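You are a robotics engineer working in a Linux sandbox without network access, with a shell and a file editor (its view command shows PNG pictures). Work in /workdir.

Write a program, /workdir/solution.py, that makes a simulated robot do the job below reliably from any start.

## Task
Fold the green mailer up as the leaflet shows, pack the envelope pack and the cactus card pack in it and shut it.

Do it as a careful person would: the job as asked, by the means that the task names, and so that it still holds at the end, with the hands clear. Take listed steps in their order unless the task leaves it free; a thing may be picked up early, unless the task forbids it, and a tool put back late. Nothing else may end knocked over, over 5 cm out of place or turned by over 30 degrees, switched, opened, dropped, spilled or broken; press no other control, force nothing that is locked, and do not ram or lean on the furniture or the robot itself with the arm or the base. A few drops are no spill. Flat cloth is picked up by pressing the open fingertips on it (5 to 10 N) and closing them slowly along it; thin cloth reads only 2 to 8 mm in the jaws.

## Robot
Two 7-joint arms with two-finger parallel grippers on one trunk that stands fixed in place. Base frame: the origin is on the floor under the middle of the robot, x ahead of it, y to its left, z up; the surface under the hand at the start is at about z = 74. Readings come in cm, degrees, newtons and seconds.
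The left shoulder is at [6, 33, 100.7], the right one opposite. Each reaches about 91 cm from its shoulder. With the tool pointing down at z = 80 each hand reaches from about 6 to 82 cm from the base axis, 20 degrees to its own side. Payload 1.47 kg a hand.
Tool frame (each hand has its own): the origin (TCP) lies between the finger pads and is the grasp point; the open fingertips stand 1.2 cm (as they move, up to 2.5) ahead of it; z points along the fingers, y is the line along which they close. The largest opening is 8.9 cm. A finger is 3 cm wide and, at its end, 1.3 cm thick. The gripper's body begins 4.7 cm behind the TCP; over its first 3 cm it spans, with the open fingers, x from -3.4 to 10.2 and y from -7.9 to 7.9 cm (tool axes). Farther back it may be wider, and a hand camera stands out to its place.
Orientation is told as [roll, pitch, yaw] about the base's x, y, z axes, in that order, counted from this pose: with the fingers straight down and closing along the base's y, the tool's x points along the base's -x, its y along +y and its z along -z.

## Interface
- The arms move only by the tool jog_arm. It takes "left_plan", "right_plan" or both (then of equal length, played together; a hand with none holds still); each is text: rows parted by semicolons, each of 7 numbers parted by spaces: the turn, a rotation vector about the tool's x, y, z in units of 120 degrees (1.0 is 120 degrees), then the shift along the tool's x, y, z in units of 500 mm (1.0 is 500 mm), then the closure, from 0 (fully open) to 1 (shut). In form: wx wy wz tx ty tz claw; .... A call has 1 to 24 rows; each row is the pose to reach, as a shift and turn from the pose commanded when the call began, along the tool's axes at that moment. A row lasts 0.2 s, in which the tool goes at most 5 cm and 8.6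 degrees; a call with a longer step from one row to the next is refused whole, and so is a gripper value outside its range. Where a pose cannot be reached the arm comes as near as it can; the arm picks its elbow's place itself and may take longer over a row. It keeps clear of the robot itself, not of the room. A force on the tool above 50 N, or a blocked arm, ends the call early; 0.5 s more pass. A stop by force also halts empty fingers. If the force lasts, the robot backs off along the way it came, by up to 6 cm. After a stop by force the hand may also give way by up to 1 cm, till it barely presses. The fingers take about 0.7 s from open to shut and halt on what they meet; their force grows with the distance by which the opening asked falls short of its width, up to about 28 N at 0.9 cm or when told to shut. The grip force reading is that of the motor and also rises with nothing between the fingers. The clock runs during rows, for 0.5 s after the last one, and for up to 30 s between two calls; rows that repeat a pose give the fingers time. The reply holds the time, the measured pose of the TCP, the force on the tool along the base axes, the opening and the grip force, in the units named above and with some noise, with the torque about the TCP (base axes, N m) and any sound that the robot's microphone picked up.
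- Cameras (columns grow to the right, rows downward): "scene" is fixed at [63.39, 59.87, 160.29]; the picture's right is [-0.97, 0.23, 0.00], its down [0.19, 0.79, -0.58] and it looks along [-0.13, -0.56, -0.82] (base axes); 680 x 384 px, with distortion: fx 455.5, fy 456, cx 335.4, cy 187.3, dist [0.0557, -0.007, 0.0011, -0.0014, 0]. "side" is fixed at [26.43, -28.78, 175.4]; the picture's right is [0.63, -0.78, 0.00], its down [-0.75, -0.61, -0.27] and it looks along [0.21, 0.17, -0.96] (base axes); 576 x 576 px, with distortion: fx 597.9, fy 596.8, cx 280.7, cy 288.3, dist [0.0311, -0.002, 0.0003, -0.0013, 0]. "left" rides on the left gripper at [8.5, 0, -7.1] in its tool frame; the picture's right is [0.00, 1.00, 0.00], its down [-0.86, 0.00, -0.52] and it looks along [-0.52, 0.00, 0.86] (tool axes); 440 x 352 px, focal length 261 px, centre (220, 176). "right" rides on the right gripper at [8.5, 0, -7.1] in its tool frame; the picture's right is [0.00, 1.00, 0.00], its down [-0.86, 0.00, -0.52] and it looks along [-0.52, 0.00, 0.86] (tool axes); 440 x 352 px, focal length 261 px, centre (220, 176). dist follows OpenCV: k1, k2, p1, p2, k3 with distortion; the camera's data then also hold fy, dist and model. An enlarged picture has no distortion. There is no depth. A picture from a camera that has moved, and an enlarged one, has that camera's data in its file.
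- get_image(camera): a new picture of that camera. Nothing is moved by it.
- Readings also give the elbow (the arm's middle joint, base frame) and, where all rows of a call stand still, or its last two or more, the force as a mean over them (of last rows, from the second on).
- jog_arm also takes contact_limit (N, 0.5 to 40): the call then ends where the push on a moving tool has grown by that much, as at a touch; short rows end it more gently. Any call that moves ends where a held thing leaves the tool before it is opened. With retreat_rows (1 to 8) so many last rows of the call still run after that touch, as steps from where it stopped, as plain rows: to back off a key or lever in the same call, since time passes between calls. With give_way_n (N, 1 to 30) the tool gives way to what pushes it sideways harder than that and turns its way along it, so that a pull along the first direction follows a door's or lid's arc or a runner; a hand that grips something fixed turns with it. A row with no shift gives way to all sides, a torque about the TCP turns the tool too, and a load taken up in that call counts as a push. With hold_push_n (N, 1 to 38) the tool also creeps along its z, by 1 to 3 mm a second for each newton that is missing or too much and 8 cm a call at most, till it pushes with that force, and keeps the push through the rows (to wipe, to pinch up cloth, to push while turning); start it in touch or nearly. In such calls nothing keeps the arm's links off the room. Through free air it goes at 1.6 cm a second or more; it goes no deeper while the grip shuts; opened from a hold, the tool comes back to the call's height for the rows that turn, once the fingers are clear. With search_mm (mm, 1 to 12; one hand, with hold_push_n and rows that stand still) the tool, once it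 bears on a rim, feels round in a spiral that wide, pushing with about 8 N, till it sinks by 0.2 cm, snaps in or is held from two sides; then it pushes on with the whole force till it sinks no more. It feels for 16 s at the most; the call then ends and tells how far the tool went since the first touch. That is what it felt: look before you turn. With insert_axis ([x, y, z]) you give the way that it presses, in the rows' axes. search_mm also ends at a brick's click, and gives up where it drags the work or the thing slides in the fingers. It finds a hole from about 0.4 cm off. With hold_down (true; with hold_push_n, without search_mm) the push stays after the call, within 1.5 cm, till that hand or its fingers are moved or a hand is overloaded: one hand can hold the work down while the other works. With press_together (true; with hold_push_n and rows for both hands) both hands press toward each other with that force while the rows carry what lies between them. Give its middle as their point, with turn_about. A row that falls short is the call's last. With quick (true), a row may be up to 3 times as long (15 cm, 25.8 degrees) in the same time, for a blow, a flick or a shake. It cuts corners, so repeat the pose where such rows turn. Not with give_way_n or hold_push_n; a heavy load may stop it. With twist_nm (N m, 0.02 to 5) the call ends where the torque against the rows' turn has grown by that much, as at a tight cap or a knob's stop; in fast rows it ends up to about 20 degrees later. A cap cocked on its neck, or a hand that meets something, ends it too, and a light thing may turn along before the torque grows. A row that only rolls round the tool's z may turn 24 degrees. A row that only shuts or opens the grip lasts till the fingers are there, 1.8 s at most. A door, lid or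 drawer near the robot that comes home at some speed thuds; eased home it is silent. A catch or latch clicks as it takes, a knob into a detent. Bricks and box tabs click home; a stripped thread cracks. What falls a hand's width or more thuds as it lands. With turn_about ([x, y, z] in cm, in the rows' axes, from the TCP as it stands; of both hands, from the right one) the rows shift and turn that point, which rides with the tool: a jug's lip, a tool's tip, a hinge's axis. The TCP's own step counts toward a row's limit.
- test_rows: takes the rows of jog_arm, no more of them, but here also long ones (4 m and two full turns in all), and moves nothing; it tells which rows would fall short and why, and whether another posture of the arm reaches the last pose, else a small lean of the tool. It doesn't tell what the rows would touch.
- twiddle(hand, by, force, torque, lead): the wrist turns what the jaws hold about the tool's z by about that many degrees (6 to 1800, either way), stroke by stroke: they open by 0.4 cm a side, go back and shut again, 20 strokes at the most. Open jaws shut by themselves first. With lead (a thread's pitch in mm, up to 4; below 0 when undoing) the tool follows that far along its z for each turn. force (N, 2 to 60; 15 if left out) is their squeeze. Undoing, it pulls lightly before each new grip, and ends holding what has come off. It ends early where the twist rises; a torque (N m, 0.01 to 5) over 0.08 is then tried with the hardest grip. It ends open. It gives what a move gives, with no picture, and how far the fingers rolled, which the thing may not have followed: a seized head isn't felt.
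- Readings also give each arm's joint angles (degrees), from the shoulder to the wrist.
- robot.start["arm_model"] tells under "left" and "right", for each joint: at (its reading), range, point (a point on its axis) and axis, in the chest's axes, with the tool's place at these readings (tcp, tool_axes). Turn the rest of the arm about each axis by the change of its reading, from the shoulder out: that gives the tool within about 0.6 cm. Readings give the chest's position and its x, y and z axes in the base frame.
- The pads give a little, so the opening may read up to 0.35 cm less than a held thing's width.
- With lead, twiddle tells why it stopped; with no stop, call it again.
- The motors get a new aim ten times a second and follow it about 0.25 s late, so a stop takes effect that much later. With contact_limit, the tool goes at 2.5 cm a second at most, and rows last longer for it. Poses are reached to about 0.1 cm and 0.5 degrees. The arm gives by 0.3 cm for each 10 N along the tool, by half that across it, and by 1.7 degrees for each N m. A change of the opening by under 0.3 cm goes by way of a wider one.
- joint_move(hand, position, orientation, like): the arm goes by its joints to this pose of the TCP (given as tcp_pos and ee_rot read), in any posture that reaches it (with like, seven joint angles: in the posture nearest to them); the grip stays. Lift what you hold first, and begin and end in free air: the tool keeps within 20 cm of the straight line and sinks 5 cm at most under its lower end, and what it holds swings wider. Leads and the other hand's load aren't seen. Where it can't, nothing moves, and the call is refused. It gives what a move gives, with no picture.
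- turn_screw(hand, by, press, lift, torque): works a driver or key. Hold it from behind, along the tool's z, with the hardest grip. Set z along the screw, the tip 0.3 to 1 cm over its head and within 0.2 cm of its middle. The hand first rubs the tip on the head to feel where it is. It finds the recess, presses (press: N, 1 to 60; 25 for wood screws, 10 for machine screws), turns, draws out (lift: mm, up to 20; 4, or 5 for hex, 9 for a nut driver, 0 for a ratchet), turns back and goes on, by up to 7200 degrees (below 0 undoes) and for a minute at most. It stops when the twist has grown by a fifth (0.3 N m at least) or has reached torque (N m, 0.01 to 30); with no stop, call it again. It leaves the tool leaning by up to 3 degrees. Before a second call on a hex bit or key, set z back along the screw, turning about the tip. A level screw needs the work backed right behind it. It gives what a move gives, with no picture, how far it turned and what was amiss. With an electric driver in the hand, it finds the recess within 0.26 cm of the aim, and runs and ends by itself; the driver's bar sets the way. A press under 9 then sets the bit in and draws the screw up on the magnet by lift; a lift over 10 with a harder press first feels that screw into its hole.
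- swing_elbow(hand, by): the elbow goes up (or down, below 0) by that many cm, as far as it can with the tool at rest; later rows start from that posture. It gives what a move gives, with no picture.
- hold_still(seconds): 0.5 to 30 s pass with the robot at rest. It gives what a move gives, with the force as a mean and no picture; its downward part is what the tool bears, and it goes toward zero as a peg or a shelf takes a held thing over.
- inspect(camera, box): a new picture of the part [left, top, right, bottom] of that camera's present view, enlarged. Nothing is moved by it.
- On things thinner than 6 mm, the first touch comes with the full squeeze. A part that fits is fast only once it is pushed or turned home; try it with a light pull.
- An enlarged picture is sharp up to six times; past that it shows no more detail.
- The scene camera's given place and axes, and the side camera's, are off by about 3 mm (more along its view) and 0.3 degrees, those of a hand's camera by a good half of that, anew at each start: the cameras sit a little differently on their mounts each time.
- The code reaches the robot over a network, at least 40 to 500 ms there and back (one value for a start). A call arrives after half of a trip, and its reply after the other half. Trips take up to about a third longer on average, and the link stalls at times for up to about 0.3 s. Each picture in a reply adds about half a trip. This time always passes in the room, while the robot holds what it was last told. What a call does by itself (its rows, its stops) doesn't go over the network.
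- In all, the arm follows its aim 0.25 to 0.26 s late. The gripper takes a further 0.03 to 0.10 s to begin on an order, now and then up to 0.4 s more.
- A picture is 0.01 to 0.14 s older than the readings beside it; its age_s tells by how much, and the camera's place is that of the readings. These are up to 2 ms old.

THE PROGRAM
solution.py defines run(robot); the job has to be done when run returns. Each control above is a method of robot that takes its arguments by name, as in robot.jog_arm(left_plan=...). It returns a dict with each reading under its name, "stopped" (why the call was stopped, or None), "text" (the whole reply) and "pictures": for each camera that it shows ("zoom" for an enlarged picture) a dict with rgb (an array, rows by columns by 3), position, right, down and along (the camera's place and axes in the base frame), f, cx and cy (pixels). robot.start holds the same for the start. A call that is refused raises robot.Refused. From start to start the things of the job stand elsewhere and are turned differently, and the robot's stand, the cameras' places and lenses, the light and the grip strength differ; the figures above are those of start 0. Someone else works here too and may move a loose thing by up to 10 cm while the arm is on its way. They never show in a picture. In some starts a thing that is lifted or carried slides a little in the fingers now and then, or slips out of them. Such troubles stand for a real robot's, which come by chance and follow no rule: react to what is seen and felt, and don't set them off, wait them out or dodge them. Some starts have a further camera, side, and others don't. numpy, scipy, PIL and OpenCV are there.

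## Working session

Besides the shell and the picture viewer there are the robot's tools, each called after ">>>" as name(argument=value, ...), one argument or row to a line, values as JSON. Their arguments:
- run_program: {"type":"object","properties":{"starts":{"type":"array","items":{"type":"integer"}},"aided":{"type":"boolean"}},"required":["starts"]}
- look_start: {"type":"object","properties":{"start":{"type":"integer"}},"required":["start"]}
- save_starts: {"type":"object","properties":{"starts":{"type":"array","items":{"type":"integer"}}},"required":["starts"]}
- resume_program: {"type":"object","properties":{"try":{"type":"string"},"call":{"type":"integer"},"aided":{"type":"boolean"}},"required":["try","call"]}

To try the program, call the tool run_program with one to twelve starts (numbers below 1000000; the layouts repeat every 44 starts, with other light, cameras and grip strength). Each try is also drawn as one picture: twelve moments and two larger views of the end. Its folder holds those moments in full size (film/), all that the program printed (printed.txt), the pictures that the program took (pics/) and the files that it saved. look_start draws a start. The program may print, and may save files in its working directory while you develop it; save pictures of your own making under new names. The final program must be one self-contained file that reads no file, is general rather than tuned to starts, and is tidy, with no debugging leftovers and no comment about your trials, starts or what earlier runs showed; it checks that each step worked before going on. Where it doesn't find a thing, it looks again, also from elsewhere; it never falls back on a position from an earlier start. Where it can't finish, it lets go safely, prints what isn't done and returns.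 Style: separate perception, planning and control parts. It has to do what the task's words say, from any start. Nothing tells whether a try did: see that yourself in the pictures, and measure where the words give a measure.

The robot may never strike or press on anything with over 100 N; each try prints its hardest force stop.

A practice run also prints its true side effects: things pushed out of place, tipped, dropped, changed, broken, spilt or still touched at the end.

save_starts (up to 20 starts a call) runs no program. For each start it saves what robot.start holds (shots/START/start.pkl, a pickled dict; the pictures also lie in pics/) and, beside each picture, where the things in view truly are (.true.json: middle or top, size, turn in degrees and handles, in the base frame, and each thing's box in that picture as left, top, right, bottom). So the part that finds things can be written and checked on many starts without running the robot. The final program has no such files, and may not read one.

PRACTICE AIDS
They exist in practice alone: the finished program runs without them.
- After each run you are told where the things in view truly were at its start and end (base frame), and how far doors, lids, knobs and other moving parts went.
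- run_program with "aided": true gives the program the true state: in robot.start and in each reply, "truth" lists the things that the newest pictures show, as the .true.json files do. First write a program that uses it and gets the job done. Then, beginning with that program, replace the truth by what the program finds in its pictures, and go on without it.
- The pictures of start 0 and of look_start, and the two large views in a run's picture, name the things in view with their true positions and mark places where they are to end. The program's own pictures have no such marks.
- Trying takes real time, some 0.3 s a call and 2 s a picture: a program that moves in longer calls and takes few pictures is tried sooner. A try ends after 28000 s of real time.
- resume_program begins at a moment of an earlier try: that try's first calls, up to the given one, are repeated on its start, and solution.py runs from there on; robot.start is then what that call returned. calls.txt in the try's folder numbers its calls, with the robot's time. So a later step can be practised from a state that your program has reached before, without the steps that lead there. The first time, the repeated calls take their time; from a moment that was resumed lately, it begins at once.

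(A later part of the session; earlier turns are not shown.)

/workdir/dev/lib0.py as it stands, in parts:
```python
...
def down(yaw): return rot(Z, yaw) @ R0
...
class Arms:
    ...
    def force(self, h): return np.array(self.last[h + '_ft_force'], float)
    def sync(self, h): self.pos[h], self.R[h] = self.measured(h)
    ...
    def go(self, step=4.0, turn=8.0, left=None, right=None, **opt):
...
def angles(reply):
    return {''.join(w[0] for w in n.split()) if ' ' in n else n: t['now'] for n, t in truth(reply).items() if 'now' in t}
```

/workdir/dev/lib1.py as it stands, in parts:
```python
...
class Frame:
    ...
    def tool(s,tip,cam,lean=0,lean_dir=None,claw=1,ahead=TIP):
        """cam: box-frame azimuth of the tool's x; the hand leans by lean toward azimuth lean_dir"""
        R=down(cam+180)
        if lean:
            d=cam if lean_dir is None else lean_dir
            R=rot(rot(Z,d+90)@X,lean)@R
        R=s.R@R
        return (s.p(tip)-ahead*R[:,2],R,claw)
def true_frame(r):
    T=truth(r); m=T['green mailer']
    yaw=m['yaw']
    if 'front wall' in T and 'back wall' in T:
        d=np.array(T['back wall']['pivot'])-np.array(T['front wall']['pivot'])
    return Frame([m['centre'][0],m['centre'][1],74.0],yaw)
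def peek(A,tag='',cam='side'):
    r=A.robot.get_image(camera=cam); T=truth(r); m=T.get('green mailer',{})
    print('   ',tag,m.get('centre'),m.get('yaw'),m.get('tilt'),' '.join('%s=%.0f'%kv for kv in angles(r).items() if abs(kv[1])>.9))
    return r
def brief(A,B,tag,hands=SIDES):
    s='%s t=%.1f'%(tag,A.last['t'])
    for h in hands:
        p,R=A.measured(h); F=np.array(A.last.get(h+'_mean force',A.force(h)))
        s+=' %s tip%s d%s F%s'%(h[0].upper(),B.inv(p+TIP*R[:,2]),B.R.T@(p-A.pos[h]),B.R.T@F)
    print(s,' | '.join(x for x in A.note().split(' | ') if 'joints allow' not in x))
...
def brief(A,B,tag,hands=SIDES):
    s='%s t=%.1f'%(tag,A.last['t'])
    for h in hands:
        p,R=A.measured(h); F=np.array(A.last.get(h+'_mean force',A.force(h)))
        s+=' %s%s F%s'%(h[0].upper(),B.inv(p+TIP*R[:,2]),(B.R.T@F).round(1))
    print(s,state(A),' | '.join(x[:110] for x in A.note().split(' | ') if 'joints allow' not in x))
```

>>> run_program(
  starts=[10],
  aided=true,
)

```text
start 10: the program ran to its end; ended at 62 s after 28 calls; force stops 0; side effects: mailer is still touched; picture: runs/008_start10/film.png
truly, at the start (base frame, cm): green mailer middle [43.7, 13.9, 74.1], turned -79.0 degrees; envelope pack middle [49.0, -15.3, 74.8], turned -35.0 degrees; green mailer inside top [44.1, 14.0, 74.2], turned -79.0 degrees; cactus card pack middle [37.1, -19.8, 74.9], turned -63.0 degrees; mailer leaflet middle [73.9, -19.0, 87.3], turned -90.0 degrees; green mailer front wall middle [35.1, 12.1, 74.1], turned to 0.0 degrees (shut 90.0, open 0.0); green mailer right inner wall middle [47.4, -4.3, 74.1], turned to 0.0 degrees (shut 90.0, open 0.0); green mailer left front ear middle [32.9, 23.4, 74.1], turned to -0.0 degrees (shut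 90.0, open 0.0); green mailer right front ear middle [37.5, 0.9, 74.1], turned to -0.0 degrees (shut 90.0, open 0.0); green mailer left outer wall middle [41.3, 25.7, 74.1], turned to -0.0 degrees (shut 90.0, open 0.0); green mailer right outer wall middle [46.1, 2.0, 74.1], turned to -0.0 degrees (shut 90.0, open 0.0); green mailer right wall top middle [46.8, -1.1, 74.1], turned to 0.0 degrees (shut 90.0, open 0.0); green mailer back wall middle [52.4, 15.6, 74.1], turned to -0.0 degrees (shut 90.0, open 0.0); green mailer left wall top middle [40.6, 28.9, 74.1], turned to 0.0 degrees (shut 90.0, open 0.0); green mailer left back ear middle [49.9, 26.8, 74.1], turned to 0.0 degrees (shut 90.0, open 0.0); green mailer left inner wall middle [40.0, 32.0, 74.1], turned to 0.0 degrees (shut 90.0, open 0.0)
truly, at the end (base frame, cm): green mailer middle [44.0, 14.3, 74.1], turned -80.0 degrees; envelope pack middle [49.0, -15.3, 74.8], turned -35.0 degrees; green mailer inside top [44.4, 14.3, 74.2], turned -80.0 degrees; cactus card pack middle [37.1, -19.8, 74.9], turned -63.0 degrees; green mailer front wall middle [35.3, 12.8, 74.4], turned to 6.1 degrees (shut 90.0, open 0.0); green mailer back wall middle [52.7, 15.8, 74.1], turned to 0.0 degrees (shut 90.0, open 0.0); green mailer right outer wall middle [46.0, 2.3, 74.1], turned to 0.0 degrees (shut 90.0, open 0.0); green mailer right back ear middle [54.5, 4.5, 74.1], turned to 0.0 degrees (shut 90.0, open 0.0); green mailer left front ear middle [33.5, 24.1, 74.4], turned to 0.0 degrees (shut 90.0, open 0.0); green mailer right wall top middle [46.6, -0.8, 74.1], turned to -0.0 degrees (shut 90.0, open 0.0); green mailer right front ear middle [37.4, 1.5, 74.4], turned to 0.0 degrees (shut 90.0, open 0.0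); green mailer right inner wall middle [47.1, -4.0, 74.1], turned to -0.0 degrees (shut 90.0, open 0.0); green mailer left outer wall middle [41.9, 26.2, 74.1], turned to 0.1 degrees (shut 90.0, open 0.0); green mailer lid middle [61.3, 17.3, 74.1], turned to -0.0 degrees (shut 90.0, open 0.0); green mailer left back ear middle [50.6, 27.0, 74.1], turned to 0.0 degrees (shut 90.0, open 0.0); green mailer right lid wing middle [63.3, 6.9, 74.1], turned to 0.0 degrees (shut 90.0, open 0.0)
truly, parts that move: green mailer front wall turns from 90 (shut) to 0 (open) degrees: 0 at the start, 0 to 0 on the way, 0 at the end; green mailer right inner wall turns from 90 (shut) to 0 (open) degrees: 0 at the start, 0 to 0 on the way, 0 at the end; green mailer left front ear turns from 90 (shut) to 0 (open) degrees: -0 at the start, -0 to -0 on the way, -0 at the end; green mailer right front ear turns from 90 (shut) to 0 (open) degrees: -0 at the start, -0 to -0 on the way, -0 at the end; green mailer left outer wall turns from 90 (shut) to 0 (open) degrees: -0 at the start, -0 to -0 on the way, -0 at the end; green mailer right outer wall turns from 90 (shut) to 0 (open) degrees: -0 at the start, -0 to -0 on the way, -0 at the end; green mailer right wall top turns from 90 (shut) to 0 (open) degrees: 0 at the start, 0 to 0 on the way, 0 at the end; green mailer back wall turns from 90 (shut) to 0 (open) degrees: -0 at the start, -0 to -0 on the way, -0 at the end
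hold t=11.8 L[ -2.79 -15.05   0.91] F[-0.2 -0.   0. ] R[2.46 1.79 0.72] F[ 3.9 -0.5 10.4] [43.7, 14.0, 74.1] -79.0 0  
arc t=16.4 L[ -2.95 -12.32   2.84] F[-0.2  0.4  0.4] R[2.51 1.77 0.7 ] F[ 3.8  1.  12.6] [43.8, 14.1, 74.1] -79.0 0  
arc t=20.8 L[ -3.27 -12.4    2.69] F[-1.3 -5.5  0. ] R[2.43 1.86 0.72] F[ 2.9  2.  13.2] [44.0, 14.2, 74.1] -80.0 0 fw=24 
     [44.0, 14.2, 74.1] -80.0 0 fw=24
slide t=22.7 L[ -2.9  -12.21   1.1 ] F[ 0.4  0.  -0.1] R[2.43 1.86 0.72] F[ 2.8  2.4 13.2] [44.0, 14.2, 74.1] -80.0 0 fw=6 
fold 45 t=24.1 L[ -3.02 -11.76   2.54] F[0.2 0.1 0.1] R[2.43 1.86 0.72] F[ 2.7  2.1 13.2] [44.0, 14.2, 74.1] -80.0 0 fw=6 
  back t=25.4 L[ -2.88 -13.45   1.91] F[ 0.  -0.2  0.1] R[2.42 1.86 0.72] F[ 2.6  1.9 13.2] [44.0, 14.3, 74.1] -80.0 0 fw=6 
fold 60 t=27.1 L[ -2.93 -10.5    2.41] F[ 0.1  0.3 -0.1] R[2.42 1.86 0.72] F[ 2.8  2.1 13. ] [44.0, 14.3, 74.1] -80.0 0 fw=6 
  back t=28.7 L[ -2.95 -13.5    1.97] F[ 0.2 -0.3  0. ] R[2.42 1.85 0.72] F[ 2.7  2.2 13.5] [44.0, 14.3, 74.1] -80.0 0 fw=6 
fold 75 t=30.7 L[-2.92 -9.14  2.47] F[0.  0.2 0.1] R[2.42 1.85 0.72] F[ 2.7  2.2 13.4] [44.0, 14.3, 74.1] -80.0 0 fw=6 
  back t=32.2 L[ -2.99 -13.56   2.04] F[-0.2 -0.4  0. ] R[2.42 1.85 0.72] F[ 3.   2.2 13.3] [44.0, 14.3, 74.1] -80.0 0 fw=6 
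fold 90 t=34.5 L[-2.98 -7.47  3.37] F[-0.1 -0.2 -0.1] R[2.41 1.85 0.72] F[ 2.6  2.  13.1] [44.0, 14.3, 74.1] -80.0 0 fw=6 
  back t=36.5 L[ -2.96 -13.33   1.96] F[ 0.  -0.3 -0.2] R[2.4  1.84 0.72] F[ 2.4  1.9 13.4] [44.0, 14.3, 74.1] -80.0 0 fw=6 
fold 105 t=39.0 L[-2.97 -6.4   3.99] F[-0.1  0.1 -0.5] R[2.4  1.84 0.72] F[ 2.4  2.  13.1] [44.0, 14.3, 74.1] -80.0 0 fw=6 
  back t=41.0 L[ -2.97 -13.54   2.05] F[ 0.2 -0.  -0.1] R[2.4  1.84 0.72] F[ 3.   2.3 13. ] [44.0, 14.3, 74.1] -80.0 0 fw=6 
fold 120 t=43.8 L[-2.75 -5.52  3.48] F[-0.1  0.5  0. ] R[2.39 1.83 0.72] F[ 2.4  1.9 13.4] [44.0, 14.3, 74.1] -80.0 0 fw=6 
  back t=45.9 L[ -2.96 -13.45   2.05] F[ 0.1 -0.1 -0.2] R[2.39 1.83 0.72] F[ 2.5  1.9 13.2] [44.0, 14.3, 74.1] -80.0 0 fw=6 
fold 135 t=48.7 L[-2.99 -4.57  2.83] F[ 0.1  0.2 -0.1] R[2.39 1.83 0.72] F[ 2.3  2.  13.6] [44.0, 14.3, 74.1] -80.0 0 fw=6 
  back t=50.8 L[ -3.   -13.54   2.12] F[-0.  -0.  -0.2] R[2.39 1.83 0.72] F[ 2.3  1.9 13.4] [44.0, 14.3, 74.1] -80.0 0 fw=6 
     [44.0, 14.3, 74.1] -80.0 0 fw=6
wait t=61.4 L[ -3.   -13.53   2.12] F[ 0.1 -0.   0. ] R[2.38 1.82 0.72] F[ 2.4  1.8 13.3] [44.0, 14.3, 74.1] -80.0 0 fw=6 
     [44.0, 14.3, 74.1] -80.0 0 fw=6
```

```bash
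cd /workdir; head -5 $(ls -d runs/* | tail -1)/printed.txt
```

```text
hold t=11.8 L[ -2.79 -15.05   0.91] F[-0.2 -0.   0. ] R[2.46 1.79 0.72] F[ 3.9 -0.5 10.4] [43.7, 14.0, 74.1] -79.0 0  
arc t=16.4 L[ -2.95 -12.32   2.84] F[-0.2  0.4  0.4] R[2.51 1.77 0.7 ] F[ 3.8  1.  12.6] [43.8, 14.1, 74.1] -79.0 0  
arc t=20.8 L[ -3.27 -12.4    2.69] F[-1.3 -5.5  0. ] R[2.43 1.86 0.72] F[ 2.9  2.  13.2] [44.0, 14.2, 74.1] -80.0 0 fw=24 
     [44.0, 14.2, 74.1] -80.0 0 fw=24
slide t=22.7 L[ -2.9  -12.21   1.1 ] F[ 0.4  0.  -0.1] R[2.43 1.86 0.72] F[ 2.8  2.4 13.2] [44.0, 14.2, 74.1] -80.0 0 fw=6 
```

```bash
cd /workdir; cat > dev/e2.py <<'E'
def run(robot):
    A=Arms(robot); B=true_frame(robot.start)
    A.go(left=[B.tool((0,-13.5,26),-90)],right=[(A.pos['right'],down(-90),1)])
    A.go(left=[B.tool((-3,-15,1),-90)],right=[B.tool((3,4,20),0,25,45)])
    A.go(right=[B.tool((3,4,1.3),0,25,45)])
    A.go(right=[(None,)]*6,hold_push_n=16,hold_down=True); brief(A,B,'hold'); A.sync('right')
    for over in (.5,.7):
        v0=-13.4+over; z=-.15
        A.go(left=[B.tool((-3,-14.5,3),-90),B.tool((-3,-14.5,.5),-90)])
        arc=lambda a:B.tool((-3,v0+6*(1-math.cos(math.radians(a))),z+5.7*math.sin(math.radians(a))),-90)
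        A.go(left=[B.tool((-3,-14,z),-90),B.tool((-3,-13.6,z),-90),B.tool((-3,v0,z),-90)]+[arc(a) for a in (0,2,4,7,10,14,18,22,26,30,35,40,45,45,45)]); brief(A,B,'arc')
        if angles(A.last).get('fw',0)>10: break
    A.go(left=[B.tool((-3,-14.5,4),-90)]*3,step=.5); brief(A,B,'off')
    A.go(left=[B.tool((-3,-16,3),-90,30)])
    # leaning finger: its leading corner is the pusher
    def corner(v,w): return B.tool((-3,v-1.5*math.cos(math.radians(30)),w-.75),-90,30)
    for ang in (45,60,75,90,105,120,135,150):
        a=math.radians(ang); r=4.5
        A.go(left=[corner(-13,1.7)],step=1.5); brief(A,B,'  back',('left',))
        path=[corner(-5.9-r*math.cos(math.radians(b))-.1,r*math.sin(math.radians(b))+.1) for b in range(30,ang+1,15)]
        A.go(left=path+path[-1:]*2,step=1); brief(A,B,'fold %d'%ang,('left',))
        A.go(left=path[::-1],step=1.5)
    A.go(left=[corner(-13,1.7)],step=1.5); brief(A,B,'  back',('left',))
    A.last=robot.hold_still(seconds=10); brief(A,B,'wait'); peek(A)
E
cat dev/lib0.py dev/lib1.py dev/e2.py > solution.py
```

```text
(no output)
```

>>> run_program(
  starts=[10],
  aided=true,
)

```text
start 10: the program ran to its end; ended at 88 s after 38 calls; force stops 0; side effects: mailer is still touched; picture: runs/009_start10/film.png
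truly, at the start (base frame, cm): green mailer middle [43.7, 13.9, 74.1], turned -79.0 degrees; envelope pack middle [49.0, -15.3, 74.8], turned -35.0 degrees; green mailer inside top [44.1, 14.0, 74.2], turned -79.0 degrees; cactus card pack middle [37.1, -19.8, 74.9], turned -63.0 degrees; mailer leaflet middle [73.9, -19.0, 87.3], turned -90.0 degrees; green mailer front wall middle [35.1, 12.1, 74.1], turned to 0.0 degrees (shut 90.0, open 0.0); green mailer right inner wall middle [47.4, -4.3, 74.1], turned to 0.0 degrees (shut 90.0, open 0.0); green mailer left front ear middle [32.9, 23.4, 74.1], turned to -0.0 degrees (shut 90.0, open 0.0); green mailer right front ear middle [37.5, 0.9, 74.1], turned to -0.0 degrees (shut 90.0, open 0.0); green mailer left outer wall middle [41.3, 25.7, 74.1], turned to -0.0 degrees (shut 90.0, open 0.0); green mailer right outer wall middle [46.1, 2.0, 74.1], turned to -0.0 degrees (shut 90.0, open 0.0); green mailer right wall top middle [46.8, -1.1, 74.1], turned to 0.0 degrees (shut 90.0, open 0.0); green mailer back wall middle [52.4, 15.6, 74.1], turned to -0.0 degrees (shut 90.0, open 0.0); green mailer left wall top middle [40.6, 28.9, 74.1], turned to 0.0 degrees (shut 90.0, open 0.0); green mailer left back ear middle [49.9, 26.8, 74.1], turned to 0.0 degrees (shut 90.0, open 0.0); green mailer left inner wall middle [40.0, 32.0, 74.1], turned to 0.0 degrees (shut 90.0, open 0.0)
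truly, at the end (base frame, cm): green mailer middle [44.1, 14.4, 74.1], turned -81.0 degrees; envelope pack middle [49.0, -15.3, 74.8], turned -35.0 degrees; green mailer inside top [44.5, 14.4, 74.2], turned -81.0 degrees; cactus card pack middle [37.1, -19.8, 74.9], turned -63.0 degrees; green mailer back wall middle [52.8, 15.8, 74.1], turned to 0.0 degrees (shut 90.0, open 0.0); green mailer front wall middle [37.6, 13.3, 77.0], turned to 74.9 degrees (shut 90.0, open 0.0); green mailer right back ear middle [54.5, 4.5, 74.1], turned to 0.0 degrees (shut 90.0, open 0.0); green mailer right outer wall middle [46.0, 2.4, 74.1], turned to 0.0 degrees (shut 90.0, open 0.0); green mailer right wall top middle [46.5, -0.8, 74.1], turned to -0.0 degrees (shut 90.0, open 0.0); green mailer left front ear middle [35.8, 24.6, 76.8], turned to -0.3 degrees (shut 90.0, open 0.0); green mailer right front ear middle [39.4, 2.0, 76.8], turned to -0.3 degrees (shut 90.0, open 0.0); green mailer lid middle [61.5, 17.2, 74.1], turned to -0.0 degrees (shut 90.0, open 0.0); green mailer left back ear middle [50.9, 27.0, 74.1], turned to 0.0 degrees (shut 90.0, open 0.0); green mailer right lid wing middle [63.3, 6.8, 74.1], turned to 0.0 degrees (shut 90.0, open 0.0); green mailer right inner wall middle [47.1, -3.9, 74.1], turned to -0.0 degrees (shut 90.0, open 0.0); green mailer left outer wall middle [42.2, 26.3, 74.1], turned to 0.0 degrees (shut 90.0, open 0.0)
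truly, parts that move: green mailer front wall turns from 90 (shut) to 0 (open) degrees: 0 at the start, 0 to 0 on the way, 0 at the end; green mailer right inner wall turns from 90 (shut) to 0 (open) degrees: 0 at the start, 0 to 0 on the way, 0 at the end; green mailer left front ear turns from 90 (shut) to 0 (open) degrees: -0 at the start, -0 to -0 on the way, -0 at the end; green mailer right front ear turns from 90 (shut) to 0 (open) degrees: -0 at the start, -0 to -0 on the way, -0 at the end; green mailer left outer wall turns from 90 (shut) to 0 (open) degrees: -0 at the start, -0 to -0 on the way, -0 at the end; green mailer right outer wall turns from 90 (shut) to 0 (open) degrees: -0 at the start, -0 to -0 on the way, -0 at the end; green mailer right wall top turns from 90 (shut) to 0 (open) degrees: 0 at the start, 0 to 0 on the way, 0 at the end; green mailer back wall turns from 90 (shut) to 0 (open) degrees: -0 at the start, -0 to -0 on the way, -0 at the end
hold t=11.9 L[ -2.82 -15.04   0.92] F[0.  0.1 0. ] R[2.42 3.79 0.73] F[ 4.1 -1.  11.5] [43.7, 14.0, 74.1] -79.0 0  
arc t=17.0 L[ -2.83 -11.24   3.88] F[-0.4 -0.2 -0.1] R[2.34 3.97 0.71] F[ 4.3  0.9 16.4] [44.1, 14.3, 74.1] -80.0 0 fw=8 
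arc t=22.1 L[ -2.91 -10.99   3.83] F[-0.5 -2.2 -0.4] R[2.32 3.99 0.71] F[ 3.8  1.5 15.9] [44.1, 14.3, 74.1] -81.0 0 fw=47 
off t=24.6 L[ -2.97 -14.43   4.1 ] F[ 0.1 -0.3  0.3] R[2.32 3.99 0.71] F[ 3.3  1.3 16.2] [44.1, 14.3, 74.1] -81.0 0 fw=20 
  back t=26.9 L[ -2.95 -14.18   0.89] F[-0.7  0.   0.7] [44.1, 14.3, 74.1] -81.0 0 fw=20 
fold 45 t=29.1 L[ -2.85 -10.44   2.55] F[-0.2 -1.3 -0.8] [44.1, 14.3, 74.1] -81.0 0 fw=43 
  back t=31.2 L[ -3.12 -14.37   0.99] F[ 1.  -0.6  0.2] [44.1, 14.3, 74.1] -81.0 0 fw=21 
fold 60 t=33.8 L[-2.94 -9.52  3.3 ] F[ 0.7 -2.  -0.4] [44.1, 14.3, 74.1] -81.0 0 fw=56 
  back t=36.0 L[ -2.96 -14.13   0.93] F[ 0.2  0.1 -0.4] [44.1, 14.3, 74.1] -81.0 0 fw=25 
fold 75 t=39.0 L[-2.92 -8.57  3.7 ] F[ 0.5 -2.2 -0.1] [44.1, 14.3, 74.1] -81.0 0 fw=67 
  back t=41.5 L[ -3.01 -14.37   0.97] F[-1.1 -0.9  1.1] [44.1, 14.3, 74.1] -81.0 0 fw=32 
fold 90 t=44.9 L[-3.   -7.37  3.87] F[ 1.2 -1.9 -0.1] [44.1, 14.3, 74.1] -81.0 0 fw=82 
  back t=47.6 L[ -3.08 -14.32   1.03] F[0.3 0.7 1.2] [44.1, 14.3, 74.1] -81.0 0 fw=40 
fold 105 t=51.3 L[-3.03 -6.21  3.73] F[-0.5 -1.6  0.5] [44.1, 14.4, 74.1] -81.0 0 fw=98 
  back t=54.2 L[ -3.01 -14.27   0.97] F[-0.7 -0.4  0.2] [44.1, 14.4, 74.1] -81.0 0 fw=49 
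fold 120 t=58.4 L[-3.02 -5.09  3.37] F[ 0.6 -1.1  0.9] [44.1, 14.4, 74.1] -81.0 0 fw=113 
  back t=61.5 L[ -2.9  -14.06   0.88] F[ 1.1  0.2 -0.1] [44.1, 14.4, 74.1] -81.0 0 fw=58 
fold 135 t=66.0 L[-2.91 -4.27  2.81] F[ 1.  -1.2  1.6] [44.1, 14.4, 74.1] -81.0 0 fw=129 
  back t=69.3 L[ -2.88 -14.32   0.95] F[ 0.2 -1.5  0.6] [44.1, 14.4, 74.1] -81.0 0 fw=66 
fold 150 t=74.3 L[-2.85 -3.48  1.7 ] F[ 0.2 -4.2  6.3] [44.1, 14.4, 74.1] -81.0 0 fw=145 lfe=-13 rfe=-13 
  back t=77.8 L[ -3.14 -14.26   1.11] F[-0.3  0.2 -0.1] [44.1, 14.4, 74.1] -81.0 0 fw=75 
wait t=88.3 L[ -3.15 -14.27   1.12] F[0.  0.1 0. ] R[2.3  3.95 0.78] F[ 2.9  1.4 15.9] [44.1, 14.4, 74.1] -81.0 0 fw=75 
     [44.1, 14.4, 74.1] -81.0 0 fw=75
```

```bash
cd /workdir; head -4 $(ls -d runs/* | tail -1)/printed.txt
```

```text
hold t=11.9 L[ -2.82 -15.04   0.92] F[0.  0.1 0. ] R[2.42 3.79 0.73] F[ 4.1 -1.  11.5] [43.7, 14.0, 74.1] -79.0 0  
arc t=17.0 L[ -2.83 -11.24   3.88] F[-0.4 -0.2 -0.1] R[2.34 3.97 0.71] F[ 4.3  0.9 16.4] [44.1, 14.3, 74.1] -80.0 0 fw=8 
arc t=22.1 L[ -2.91 -10.99   3.83] F[-0.5 -2.2 -0.4] R[2.32 3.99 0.71] F[ 3.8  1.5 15.9] [44.1, 14.3, 74.1] -81.0 0 fw=47 
off t=24.6 L[ -2.97 -14.43   4.1 ] F[ 0.1 -0.3  0.3] R[2.32 3.99 0.71] F[ 3.3  1.3 16.2] [44.1, 14.3, 74.1] -81.0 0 fw=20 
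```

```bash
cd /workdir; cat > dev/e2.py <<'E'
def run(robot):
    A=Arms(robot); B=true_frame(robot.start); peek(A)
    A.claw['left']=A.claw['right']=1
    B=true_frame(A.last); B=Frame([44.1,14.4,74],-81)
    def corner(v,w,lean=30): return B.tool((-3,v-1.5*math.cos(math.radians(lean)),w-1.5*math.sin(math.radians(lean))),-90,lean)
    def at(b,r=4.5,lean=30): return corner(-5.9-r*math.cos(math.radians(b))-.1,r*math.sin(math.radians(b))+.1,lean)
    def cyc(ang,wait=0,n=1):
        path=[at(b) for b in list(range(45,ang,15))+[ang]]
        for i in range(n):
            A.go(left=path+path[-1:]*2,step=1.5); brief(A,B,'fold %d'%ang,('left',))
            if wait: A.last=robot.hold_still(seconds=wait); brief(A,B,'held',('left',))
            A.go(left=path[::-1]+path[:1]*2,step=1.5); brief(A,B,'  back',('left',))
    cyc(135,n=3)
    cyc(135,wait=25)
    A.last=robot.hold_still(seconds=25); brief(A,B,'wait',('left',))
    for ang in (140,145,150,155,160,167,174):
        path=[at(b) for b in (60,90,120)]+[at(135,5,0),at(ang,5,0)]
        A.go(left=path+path[-1:]*2,step=1.0); brief(A,B,'fold %d'%ang,('left',))
        if ang in(155,174): peek(A,cam='scene')
        big=np.linalg.norm(A.force('left'))>25
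        A.go(left=path[::-1]+path[:1]*2,step=1.5); brief(A,B,'  back',('left',))
        if big: break
E
cat dev/lib0.py dev/lib1.py dev/e2.py > solution.py; cat runs/009_start10/calls.txt | tr '\n' ';'
```

```text
1 3.0 s jog_arm;2 6.5 s jog_arm;3 8.4 s jog_arm;4 10.2 s jog_arm;5 11.9 s jog_arm;6 12.8 s jog_arm;7 17.0 s jog_arm;8 18.0 s jog_arm;9 22.1 s jog_arm;10 24.6 s jog_arm;11 26.0 s jog_arm;12 26.9 s jog_arm;13 29.1 s jog_arm;14 30.1 s jog_arm;15 31.2 s jog_arm;16 33.8 s jog_arm;17 34.9 s jog_arm;18 36.0 s jog_arm;19 39.0 s jog_arm;20 40.4 s jog_arm;21 41.5 s jog_arm;22 44.9 s jog_arm;23 46.4 s jog_arm;24 47.6 s jog_arm;25 51.3 s jog_arm;26 53.1 s jog_arm;27 54.2 s jog_arm;28 58.4 s jog_arm;29 60.3 s jog_arm;30 61.5 s jog_arm;31 66.0 s jog_arm;32 68.2 s jog_arm;33 69.3 s jog_arm;34 74.3 s jog_arm;35 76.6 s jog_arm;36 77.8 s jog_arm;37 88.3 s hold_still;38 88.4 s get_image;
```

>>> resume_program(
  try="009_start10",
  call=30,
  aided=true,
)

```text
start 10: the program ran to its end; ended at 177 s after 27 calls; force stops 3, the hardest at 50 N; side effects: mailer is still touched; picture: runs/010_start10/film.png
truly, at the start (base frame, cm): green mailer middle [43.7, 13.9, 74.1], turned -79.0 degrees; envelope pack middle [49.0, -15.3, 74.8], turned -35.0 degrees; green mailer inside top [44.1, 14.0, 74.2], turned -79.0 degrees; cactus card pack middle [37.1, -19.8, 74.9], turned -63.0 degrees; mailer leaflet middle [73.9, -19.0, 87.3], turned -90.0 degrees; green mailer front wall middle [35.1, 12.1, 74.1], turned to 0.0 degrees (shut 90.0, open 0.0); green mailer right inner wall middle [47.4, -4.3, 74.1], turned to 0.0 degrees (shut 90.0, open 0.0); green mailer left front ear middle [32.9, 23.4, 74.1], turned to -0.0 degrees (shut 90.0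, open 0.0); green mailer right front ear middle [37.5, 0.9, 74.1], turned to -0.0 degrees (shut 90.0, open 0.0); green mailer left outer wall middle [41.3, 25.7, 74.1], turned to -0.0 degrees (shut 90.0, open 0.0); green mailer right outer wall middle [46.1, 2.0, 74.1], turned to -0.0 degrees (shut 90.0, open 0.0); green mailer right wall top middle [46.8, -1.1, 74.1], turned to 0.0 degrees (shut 90.0, open 0.0); green mailer back wall middle [52.4, 15.6, 74.1], turned to -0.0 degrees (shut 90.0, open 0.0); green mailer left wall top middle [40.6, 28.9, 74.1], turned to 0.0 degrees (shut 90.0, open 0.0); green mailer left back ear middle [49.9, 26.8, 74.1], turned to 0.0 degrees (shut 90.0, open 0.0); green mailer left inner wall middle [40.0, 32.0, 74.1], turned to 0.0 degrees (shut 90.0, open 0.0)
truly, at the end (base frame, cm): green mailer middle [44.1, 14.1, 74.1], turned -78.0 degrees; envelope pack middle [49.0, -15.3, 74.8], turned -35.0 degrees; green mailer inside top [44.5, 14.2, 74.2], turned -78.0 degrees; cactus card pack middle [37.1, -19.8, 74.9], turned -63.0 degrees; green mailer back wall middle [52.7, 15.9, 74.1], turned to 0.0 degrees (shut 90.0, open 0.0); green mailer front wall middle [35.4, 12.3, 74.1], turned to 0.0 degrees (shut 90.0, open 0.0); green mailer left front ear middle [33.2, 23.5, 74.1], turned to 0.0 degrees (shut 90.0, open 0.0); green mailer right back ear middle [54.9, 4.7, 74.1], turned to 0.0 degrees (shut 90.0, open 0.0); green mailer right outer wall middle [46.5, 2.3, 74.1], turned to 0.0 degrees (shut 90.0, open 0.0); green mailer right wall top middle [47.2, -0.9, 74.1], turned to -0.0 degrees (shut 90.0, open 0.0); green mailer left outer wall middle [41.6, 25.9, 74.1], turned to 0.0 degrees (shut 90.0, open 0.0); green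 mailer lid middle [61.3, 17.7, 74.1], turned to -0.0 degrees (shut 90.0, open 0.0); green mailer right front ear middle [37.9, 1.1, 74.1], turned to -0.0 degrees (shut 90.0, open 0.0); green mailer left back ear middle [50.2, 27.1, 74.1], turned to 0.0 degrees (shut 90.0, open 0.0); green mailer right lid wing middle [63.6, 7.5, 74.1], turned to 0.0 degrees (shut 90.0, open 0.0); green mailer right inner wall middle [47.9, -4.0, 74.1], turned to -0.0 degrees (shut 90.0, open 0.0)
truly, parts that move: green mailer front wall turns from 90 (shut) to 0 (open) degrees: 0 at the start, 0 to 0 on the way, 0 at the end; green mailer right inner wall turns from 90 (shut) to 0 (open) degrees: 0 at the start, 0 to 0 on the way, 0 at the end; green mailer left front ear turns from 90 (shut) to 0 (open) degrees: -0 at the start, -0 to -0 on the way, -0 at the end; green mailer right front ear turns from 90 (shut) to 0 (open) degrees: -0 at the start, -0 to -0 on the way, -0 at the end; green mailer left outer wall turns from 90 (shut) to 0 (open) degrees: -0 at the start, -0 to -0 on the way, -0 at the end; green mailer right outer wall turns from 90 (shut) to 0 (open) degrees: -0 at the start, -0 to -0 on the way, -0 at the end; green mailer right wall top turns from 90 (shut) to 0 (open) degrees: 0 at the start, 0 to 0 on the way, 0 at the end; green mailer back wall turns from 90 (shut) to 0 (open) degrees: -0 at the start, -0 to -0 on the way, -0 at the end
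stops so far: 3, the hardest at 50 N
fold 135 t=71.0 L[-3.22 -4.12  2.49] F[-0.1  0.2 -0.5] [43.9, 14.0, 74.1] -78.0 0  stops so far: 3, the hardest at 50 N
  back t=73.3 L[ -3.02 -10.56   2.63] F[-0.4 -0.3 -0.2] [43.9, 14.0, 74.1] -78.0 0  stops so far: 3, the hardest at 50 N
fold 135 t=75.7 L[-3.11 -4.12  2.61] F[-0.1  0.1 -0. ] [43.9, 14.0, 74.1] -78.0 0  stops so far: 3, the hardest at 50 N
held t=101.2 L[-3.11 -4.14  2.61] F[ 0.   0.1 -0. ] [43.9, 14.0, 74.1] -78.0 0  stops so far: 3, the hardest at 50 N
  back t=103.6 L[ -3.11 -10.46   2.51] F[-0.1 -0.3  0.2] [43.9, 14.0, 74.1] -78.0 0  stops so far: 3, the hardest at 50 N
wait t=129.1 L[ -3.11 -10.45   2.51] F[ 0. -0. -0.] [43.9, 14.0, 74.1] -78.0 0  stops so far: 3, the hardest at 50 N
fold 140 t=132.7 L[-2.91 -3.74  3.3 ] F[ 0.1  0.1 -0.2] [43.9, 14.0, 74.1] -78.0 0  stops so far: 3, the hardest at 50 N
  back t=135.7 L[-3.15 -9.53  3.25] F[-0.  -0.2  0.2] [43.9, 14.0, 74.1] -78.0 0  stops so far: 3, the hardest at 50 N
fold 145 t=139.0 L[-3.04 -3.42  2.98] F[-0.1 -0.1 -0. ] [43.9, 14.0, 74.1] -78.0 0  stops so far: 3, the hardest at 50 N
  back t=142.0 L[-3.08 -9.53  3.23] F[-0.3 -0.   0.1] [43.9, 14.0, 74.1] -78.0 0  stops so far: 3, the hardest at 50 N
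fold 150 t=145.7 L[-3.   -3.21  2.5 ] F[-0.   0.   0.1] [43.9, 14.0, 74.1] -78.0 0  stops so far: 3, the hardest at 50 N
  back t=148.7 L[-2.98 -9.46  3.27] F[ 0.1  0.2 -0.3] [43.9, 14.0, 74.1] -78.0 0  stops so far: 3, the hardest at 50 N
fold 155 t=152.2 L[-2.98 -2.95  2.11] F[-0.   0.1  0.1] [43.9, 14.0, 74.1] -78.0 0  stops so far: 3, the hardest at 50 N
     [43.9, 14.0, 74.1] -78.0 0 
  back t=155.5 L[-2.9  -9.69  3.4 ] F[-0.  -0.1 -0.5] [44.0, 14.0, 74.1] -78.0 0  stops so far: 3, the hardest at 50 N
fold 160 t=159.3 L[-3.02 -2.92  1.84] F[ 0.1  0.3 -0.2] [44.0, 14.1, 74.1] -78.0 0  stops so far: 3, the hardest at 50 N
  back t=162.5 L[-2.99 -9.37  3.28] F[-0.1 -0.1  0.1] [44.0, 14.1, 74.1] -78.0 0  stops so far: 3, the hardest at 50 N
fold 167 t=166.3 L[-3.01 -2.62  1.09] F[-0.   0.1  0.3] [44.0, 14.1, 74.1] -78.0 0  stops so far: 3, the hardest at 50 N
  back t=169.5 L[-3.16 -9.52  3.19] F[-0.2 -0.2  0.1] [44.0, 14.1, 74.1] -78.0 0  stops so far: 3, the hardest at 50 N
fold 174 t=173.4 L[-2.87 -2.42  0.46] F[ 0.1  0.3 -0.2] [44.0, 14.1, 74.1] -78.0 0  stops so far: 3, the hardest at 50 N
     [44.0, 14.1, 74.1] -78.0 0 
  back t=176.9 L[-3.17 -9.36  3.39] F[ 0.1  0.2 -0. ] [44.1, 14.1, 74.1] -78.0 0  stops so far: 3, the hardest at 50 N
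```

```bash
cd /workdir; ls -d runs/* | tail -1; head -8 $(ls -d runs/* | tail -1)/printed.txt
```

```text
runs/010_start10
     [43.9, 14.0, 74.1] -78.0 0 
fold 135 t=61.6 L[-2.97 -4.07  2.51] F[-0.3  0.2 -0.1] [43.9, 14.0, 74.1] -78.0 0  stops so far: 3, the hardest at 50 N
  back t=63.9 L[ -3.05 -10.49   2.51] F[-0.2  0.3 -0.2] [43.9, 14.0, 74.1] -78.0 0  stops so far: 3, the hardest at 50 N
fold 135 t=66.3 L[-3.06 -4.32  2.67] F[ 0.1  0.  -0.2] [43.9, 14.0, 74.1] -78.0 0  stops so far: 3, the hardest at 50 N
  back t=68.6 L[ -3.19 -10.53   2.51] F[-0.  -0.1  0.1] [43.9, 14.0, 74.1] -78.0 0  stops so far: 3, the hardest at 50 N
fold 135 t=71.0 L[-3.22 -4.12  2.49] F[-0.1  0.2 -0.5] [43.9, 14.0, 74.1] -78.0 0  stops so far: 3, the hardest at 50 N
  back t=73.3 L[ -3.02 -10.56   2.63] F[-0.4 -0.3 -0.2] [43.9, 14.0, 74.1] -78.0 0  stops so far: 3, the hardest at 50 N
fold 135 t=75.7 L[-3.11 -4.12  2.61] F[-0.1  0.1 -0. ] [43.9, 14.0, 74.1] -78.0 0  stops so far: 3, the hardest at 50 N
```

```bash
cd /workdir; cat runs/010_start10/calls.txt | head -36 | cut -c1-200; ls runs/010_start10 runs/010_start10/film
```

```text
1 3.0 s jog_arm
2 6.5 s jog_arm
3 8.4 s jog_arm
4 10.1 s jog_arm
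5 11.9 s jog_arm
6 12.8 s jog_arm
7 13.7 s jog_arm
8 14.8 s jog_arm
9 18.9 s jog_arm
10 21.4 s jog_arm
11 22.8 s jog_arm
12 23.9 s jog_arm
13 26.1 s jog_arm
14 27.0 s jog_arm
15 28.2 s jog_arm
16 30.7 s jog_arm
17 31.9 s jog_arm
18 33.0 s jog_arm
19 35.9 s jog_arm
20 37.3 s jog_arm
21 38.4 s jog_arm
22 41.8 s jog_arm
23 43.3 s jog_arm
24 44.5 s jog_arm
25 48.2 s jog_arm
26 50.0 s jog_arm
27 51.1 s jog_arm
28 55.2 s jog_arm
29 57.2 s jog_arm
30 58.3 s jog_arm
31 58.4 s get_image
32 61.6 s jog_arm
33 63.9 s jog_arm
34 66.3 s jog_arm
35 68.6 s jog_arm
36 71.0 s jog_arm
runs/010_start10:
calls.txt
film
film.png
pics
printed.txt
solution.py

runs/010_start10/film:
00_0s.png
01_12s.png
02_24s.png
03_36s.png
04_48s.png
05_62s.png
06_69s.png
07_101s.png
08_139s.png
09_152s.png
10_173s.png
11_177s.png
```

View /workdir/runs/010_start10/film.png

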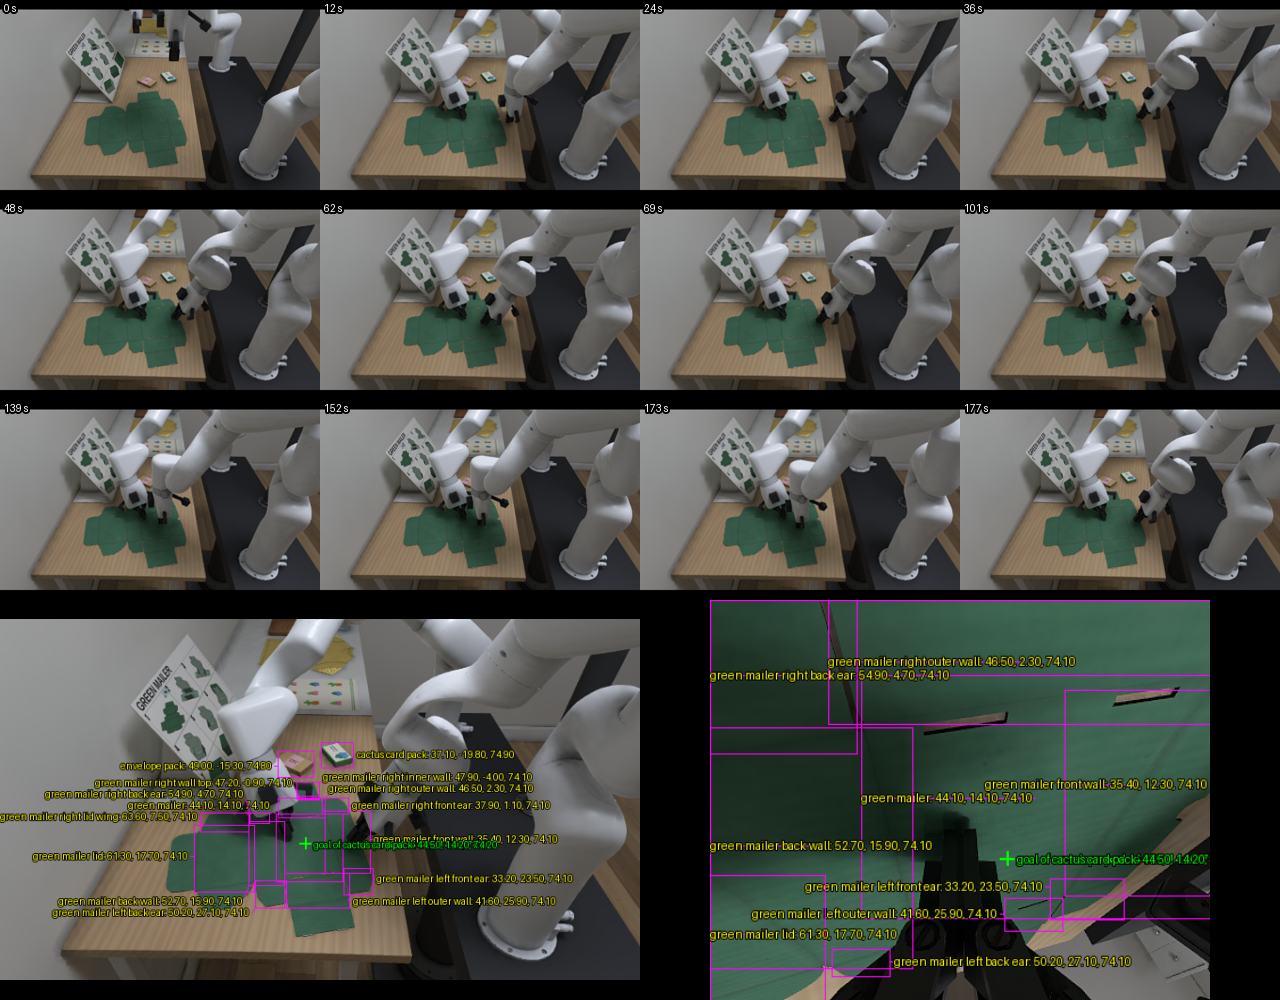

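```bash
cd /workdir; cat > dev/e2.py <<'E'
def run(robot):
    A=Arms(robot); B=true_frame(robot.start)
    A.go(left=[B.tool((0,-13.5,26),-90)],right=[(A.pos['right'],down(-90),1)])
    A.go(left=[B.tool((-3,-15,1),-90)],right=[B.tool((3,4.5,20),0,25,45)])
    A.go(right=[B.tool((3,4.5,1.3),0,25,45)])
    A.go(right=[(None,)]*6,hold_push_n=16,hold_down=True); brief(A,B,'hold'); A.sync('right')
    for over in (.5,.7,.7):
        B=true_frame(A.last)
        v0=-13.4+over
        A.go(left=[B.tool((-3,-14.3,3),-90),B.tool((-3,-14.3,.5),-90)])
        A.go(left=[(None,)]*3+[B.tool((-3,v,.5),-90) for v in (-14,-13.7,-13.4,v0-.2,v0,v0,v0)],hold_push_n=3); A.sync('left'); brief(A,B,'slide')
        arc=lambda a:B.tool((-3,v0+6*(1-math.cos(math.radians(a)))+a*.004,5.7*math.sin(math.radians(a))),-90)
        A.go(left=[arc(a) for a in (2,4,7,10,14,18,22,26,30,35,40,45,45,45)]); brief(A,B,'arc')
        if angles(A.last).get('fw',0)>30: break
    A.go(left=[B.tool((-3,-14.5,4),-90)]*3,step=.5); brief(A,B,'off')
    A.go(left=[B.tool((-3,-16,3),-90,30)]); B=true_frame(A.last)
    def corner(v,w,lean=30): return B.tool((-3,v-1.5*math.cos(math.radians(lean)),w-1.5*math.sin(math.radians(lean))),-90,lean)
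    def at(b,r=4.5,lean=30): return corner(-5.9-r*math.cos(math.radians(b))-.1,r*math.sin(math.radians(b))+.1,lean)
    A.go(left=[corner(-13,1.8),at(30)],step=1.5)
    def cyc(ang,wait=0,n=1):
        path=[at(b) for b in list(range(45,ang,15))+[ang]]
        for i in range(n):
            A.go(left=path+path[-1:]*2,step=1.5); brief(A,B,'fold %d'%ang,('left',))
            if wait: A.last=robot.hold_still(seconds=wait); brief(A,B,'held',('left',))
            A.go(left=path[::-1]+path[:1]*2,step=1.5); brief(A,B,'  back',('left',))
    cyc(135,n=2)
    cyc(135,wait=20)
    for ang in (142,148,154,160,167,174):
        path=[at(b) for b in (60,90,120)]+[at(135,5,0)]
        A.go(left=path,step=1.5)
        A.go(left=[at(ang,5,0)]*3,step=.3); brief(A,B,'fold %d'%ang,('left',))
        if ang in(154,174): peek(A,cam='side')
        big=np.linalg.norm(A.force('left'))>25
        A.go(left=path[::-1]+path[:1]*2,step=1.5); brief(A,B,'  back',('left',))
        if big: break
E
cat dev/lib0.py dev/lib1.py dev/e2.py > solution.py
```

```text
(no output)
```

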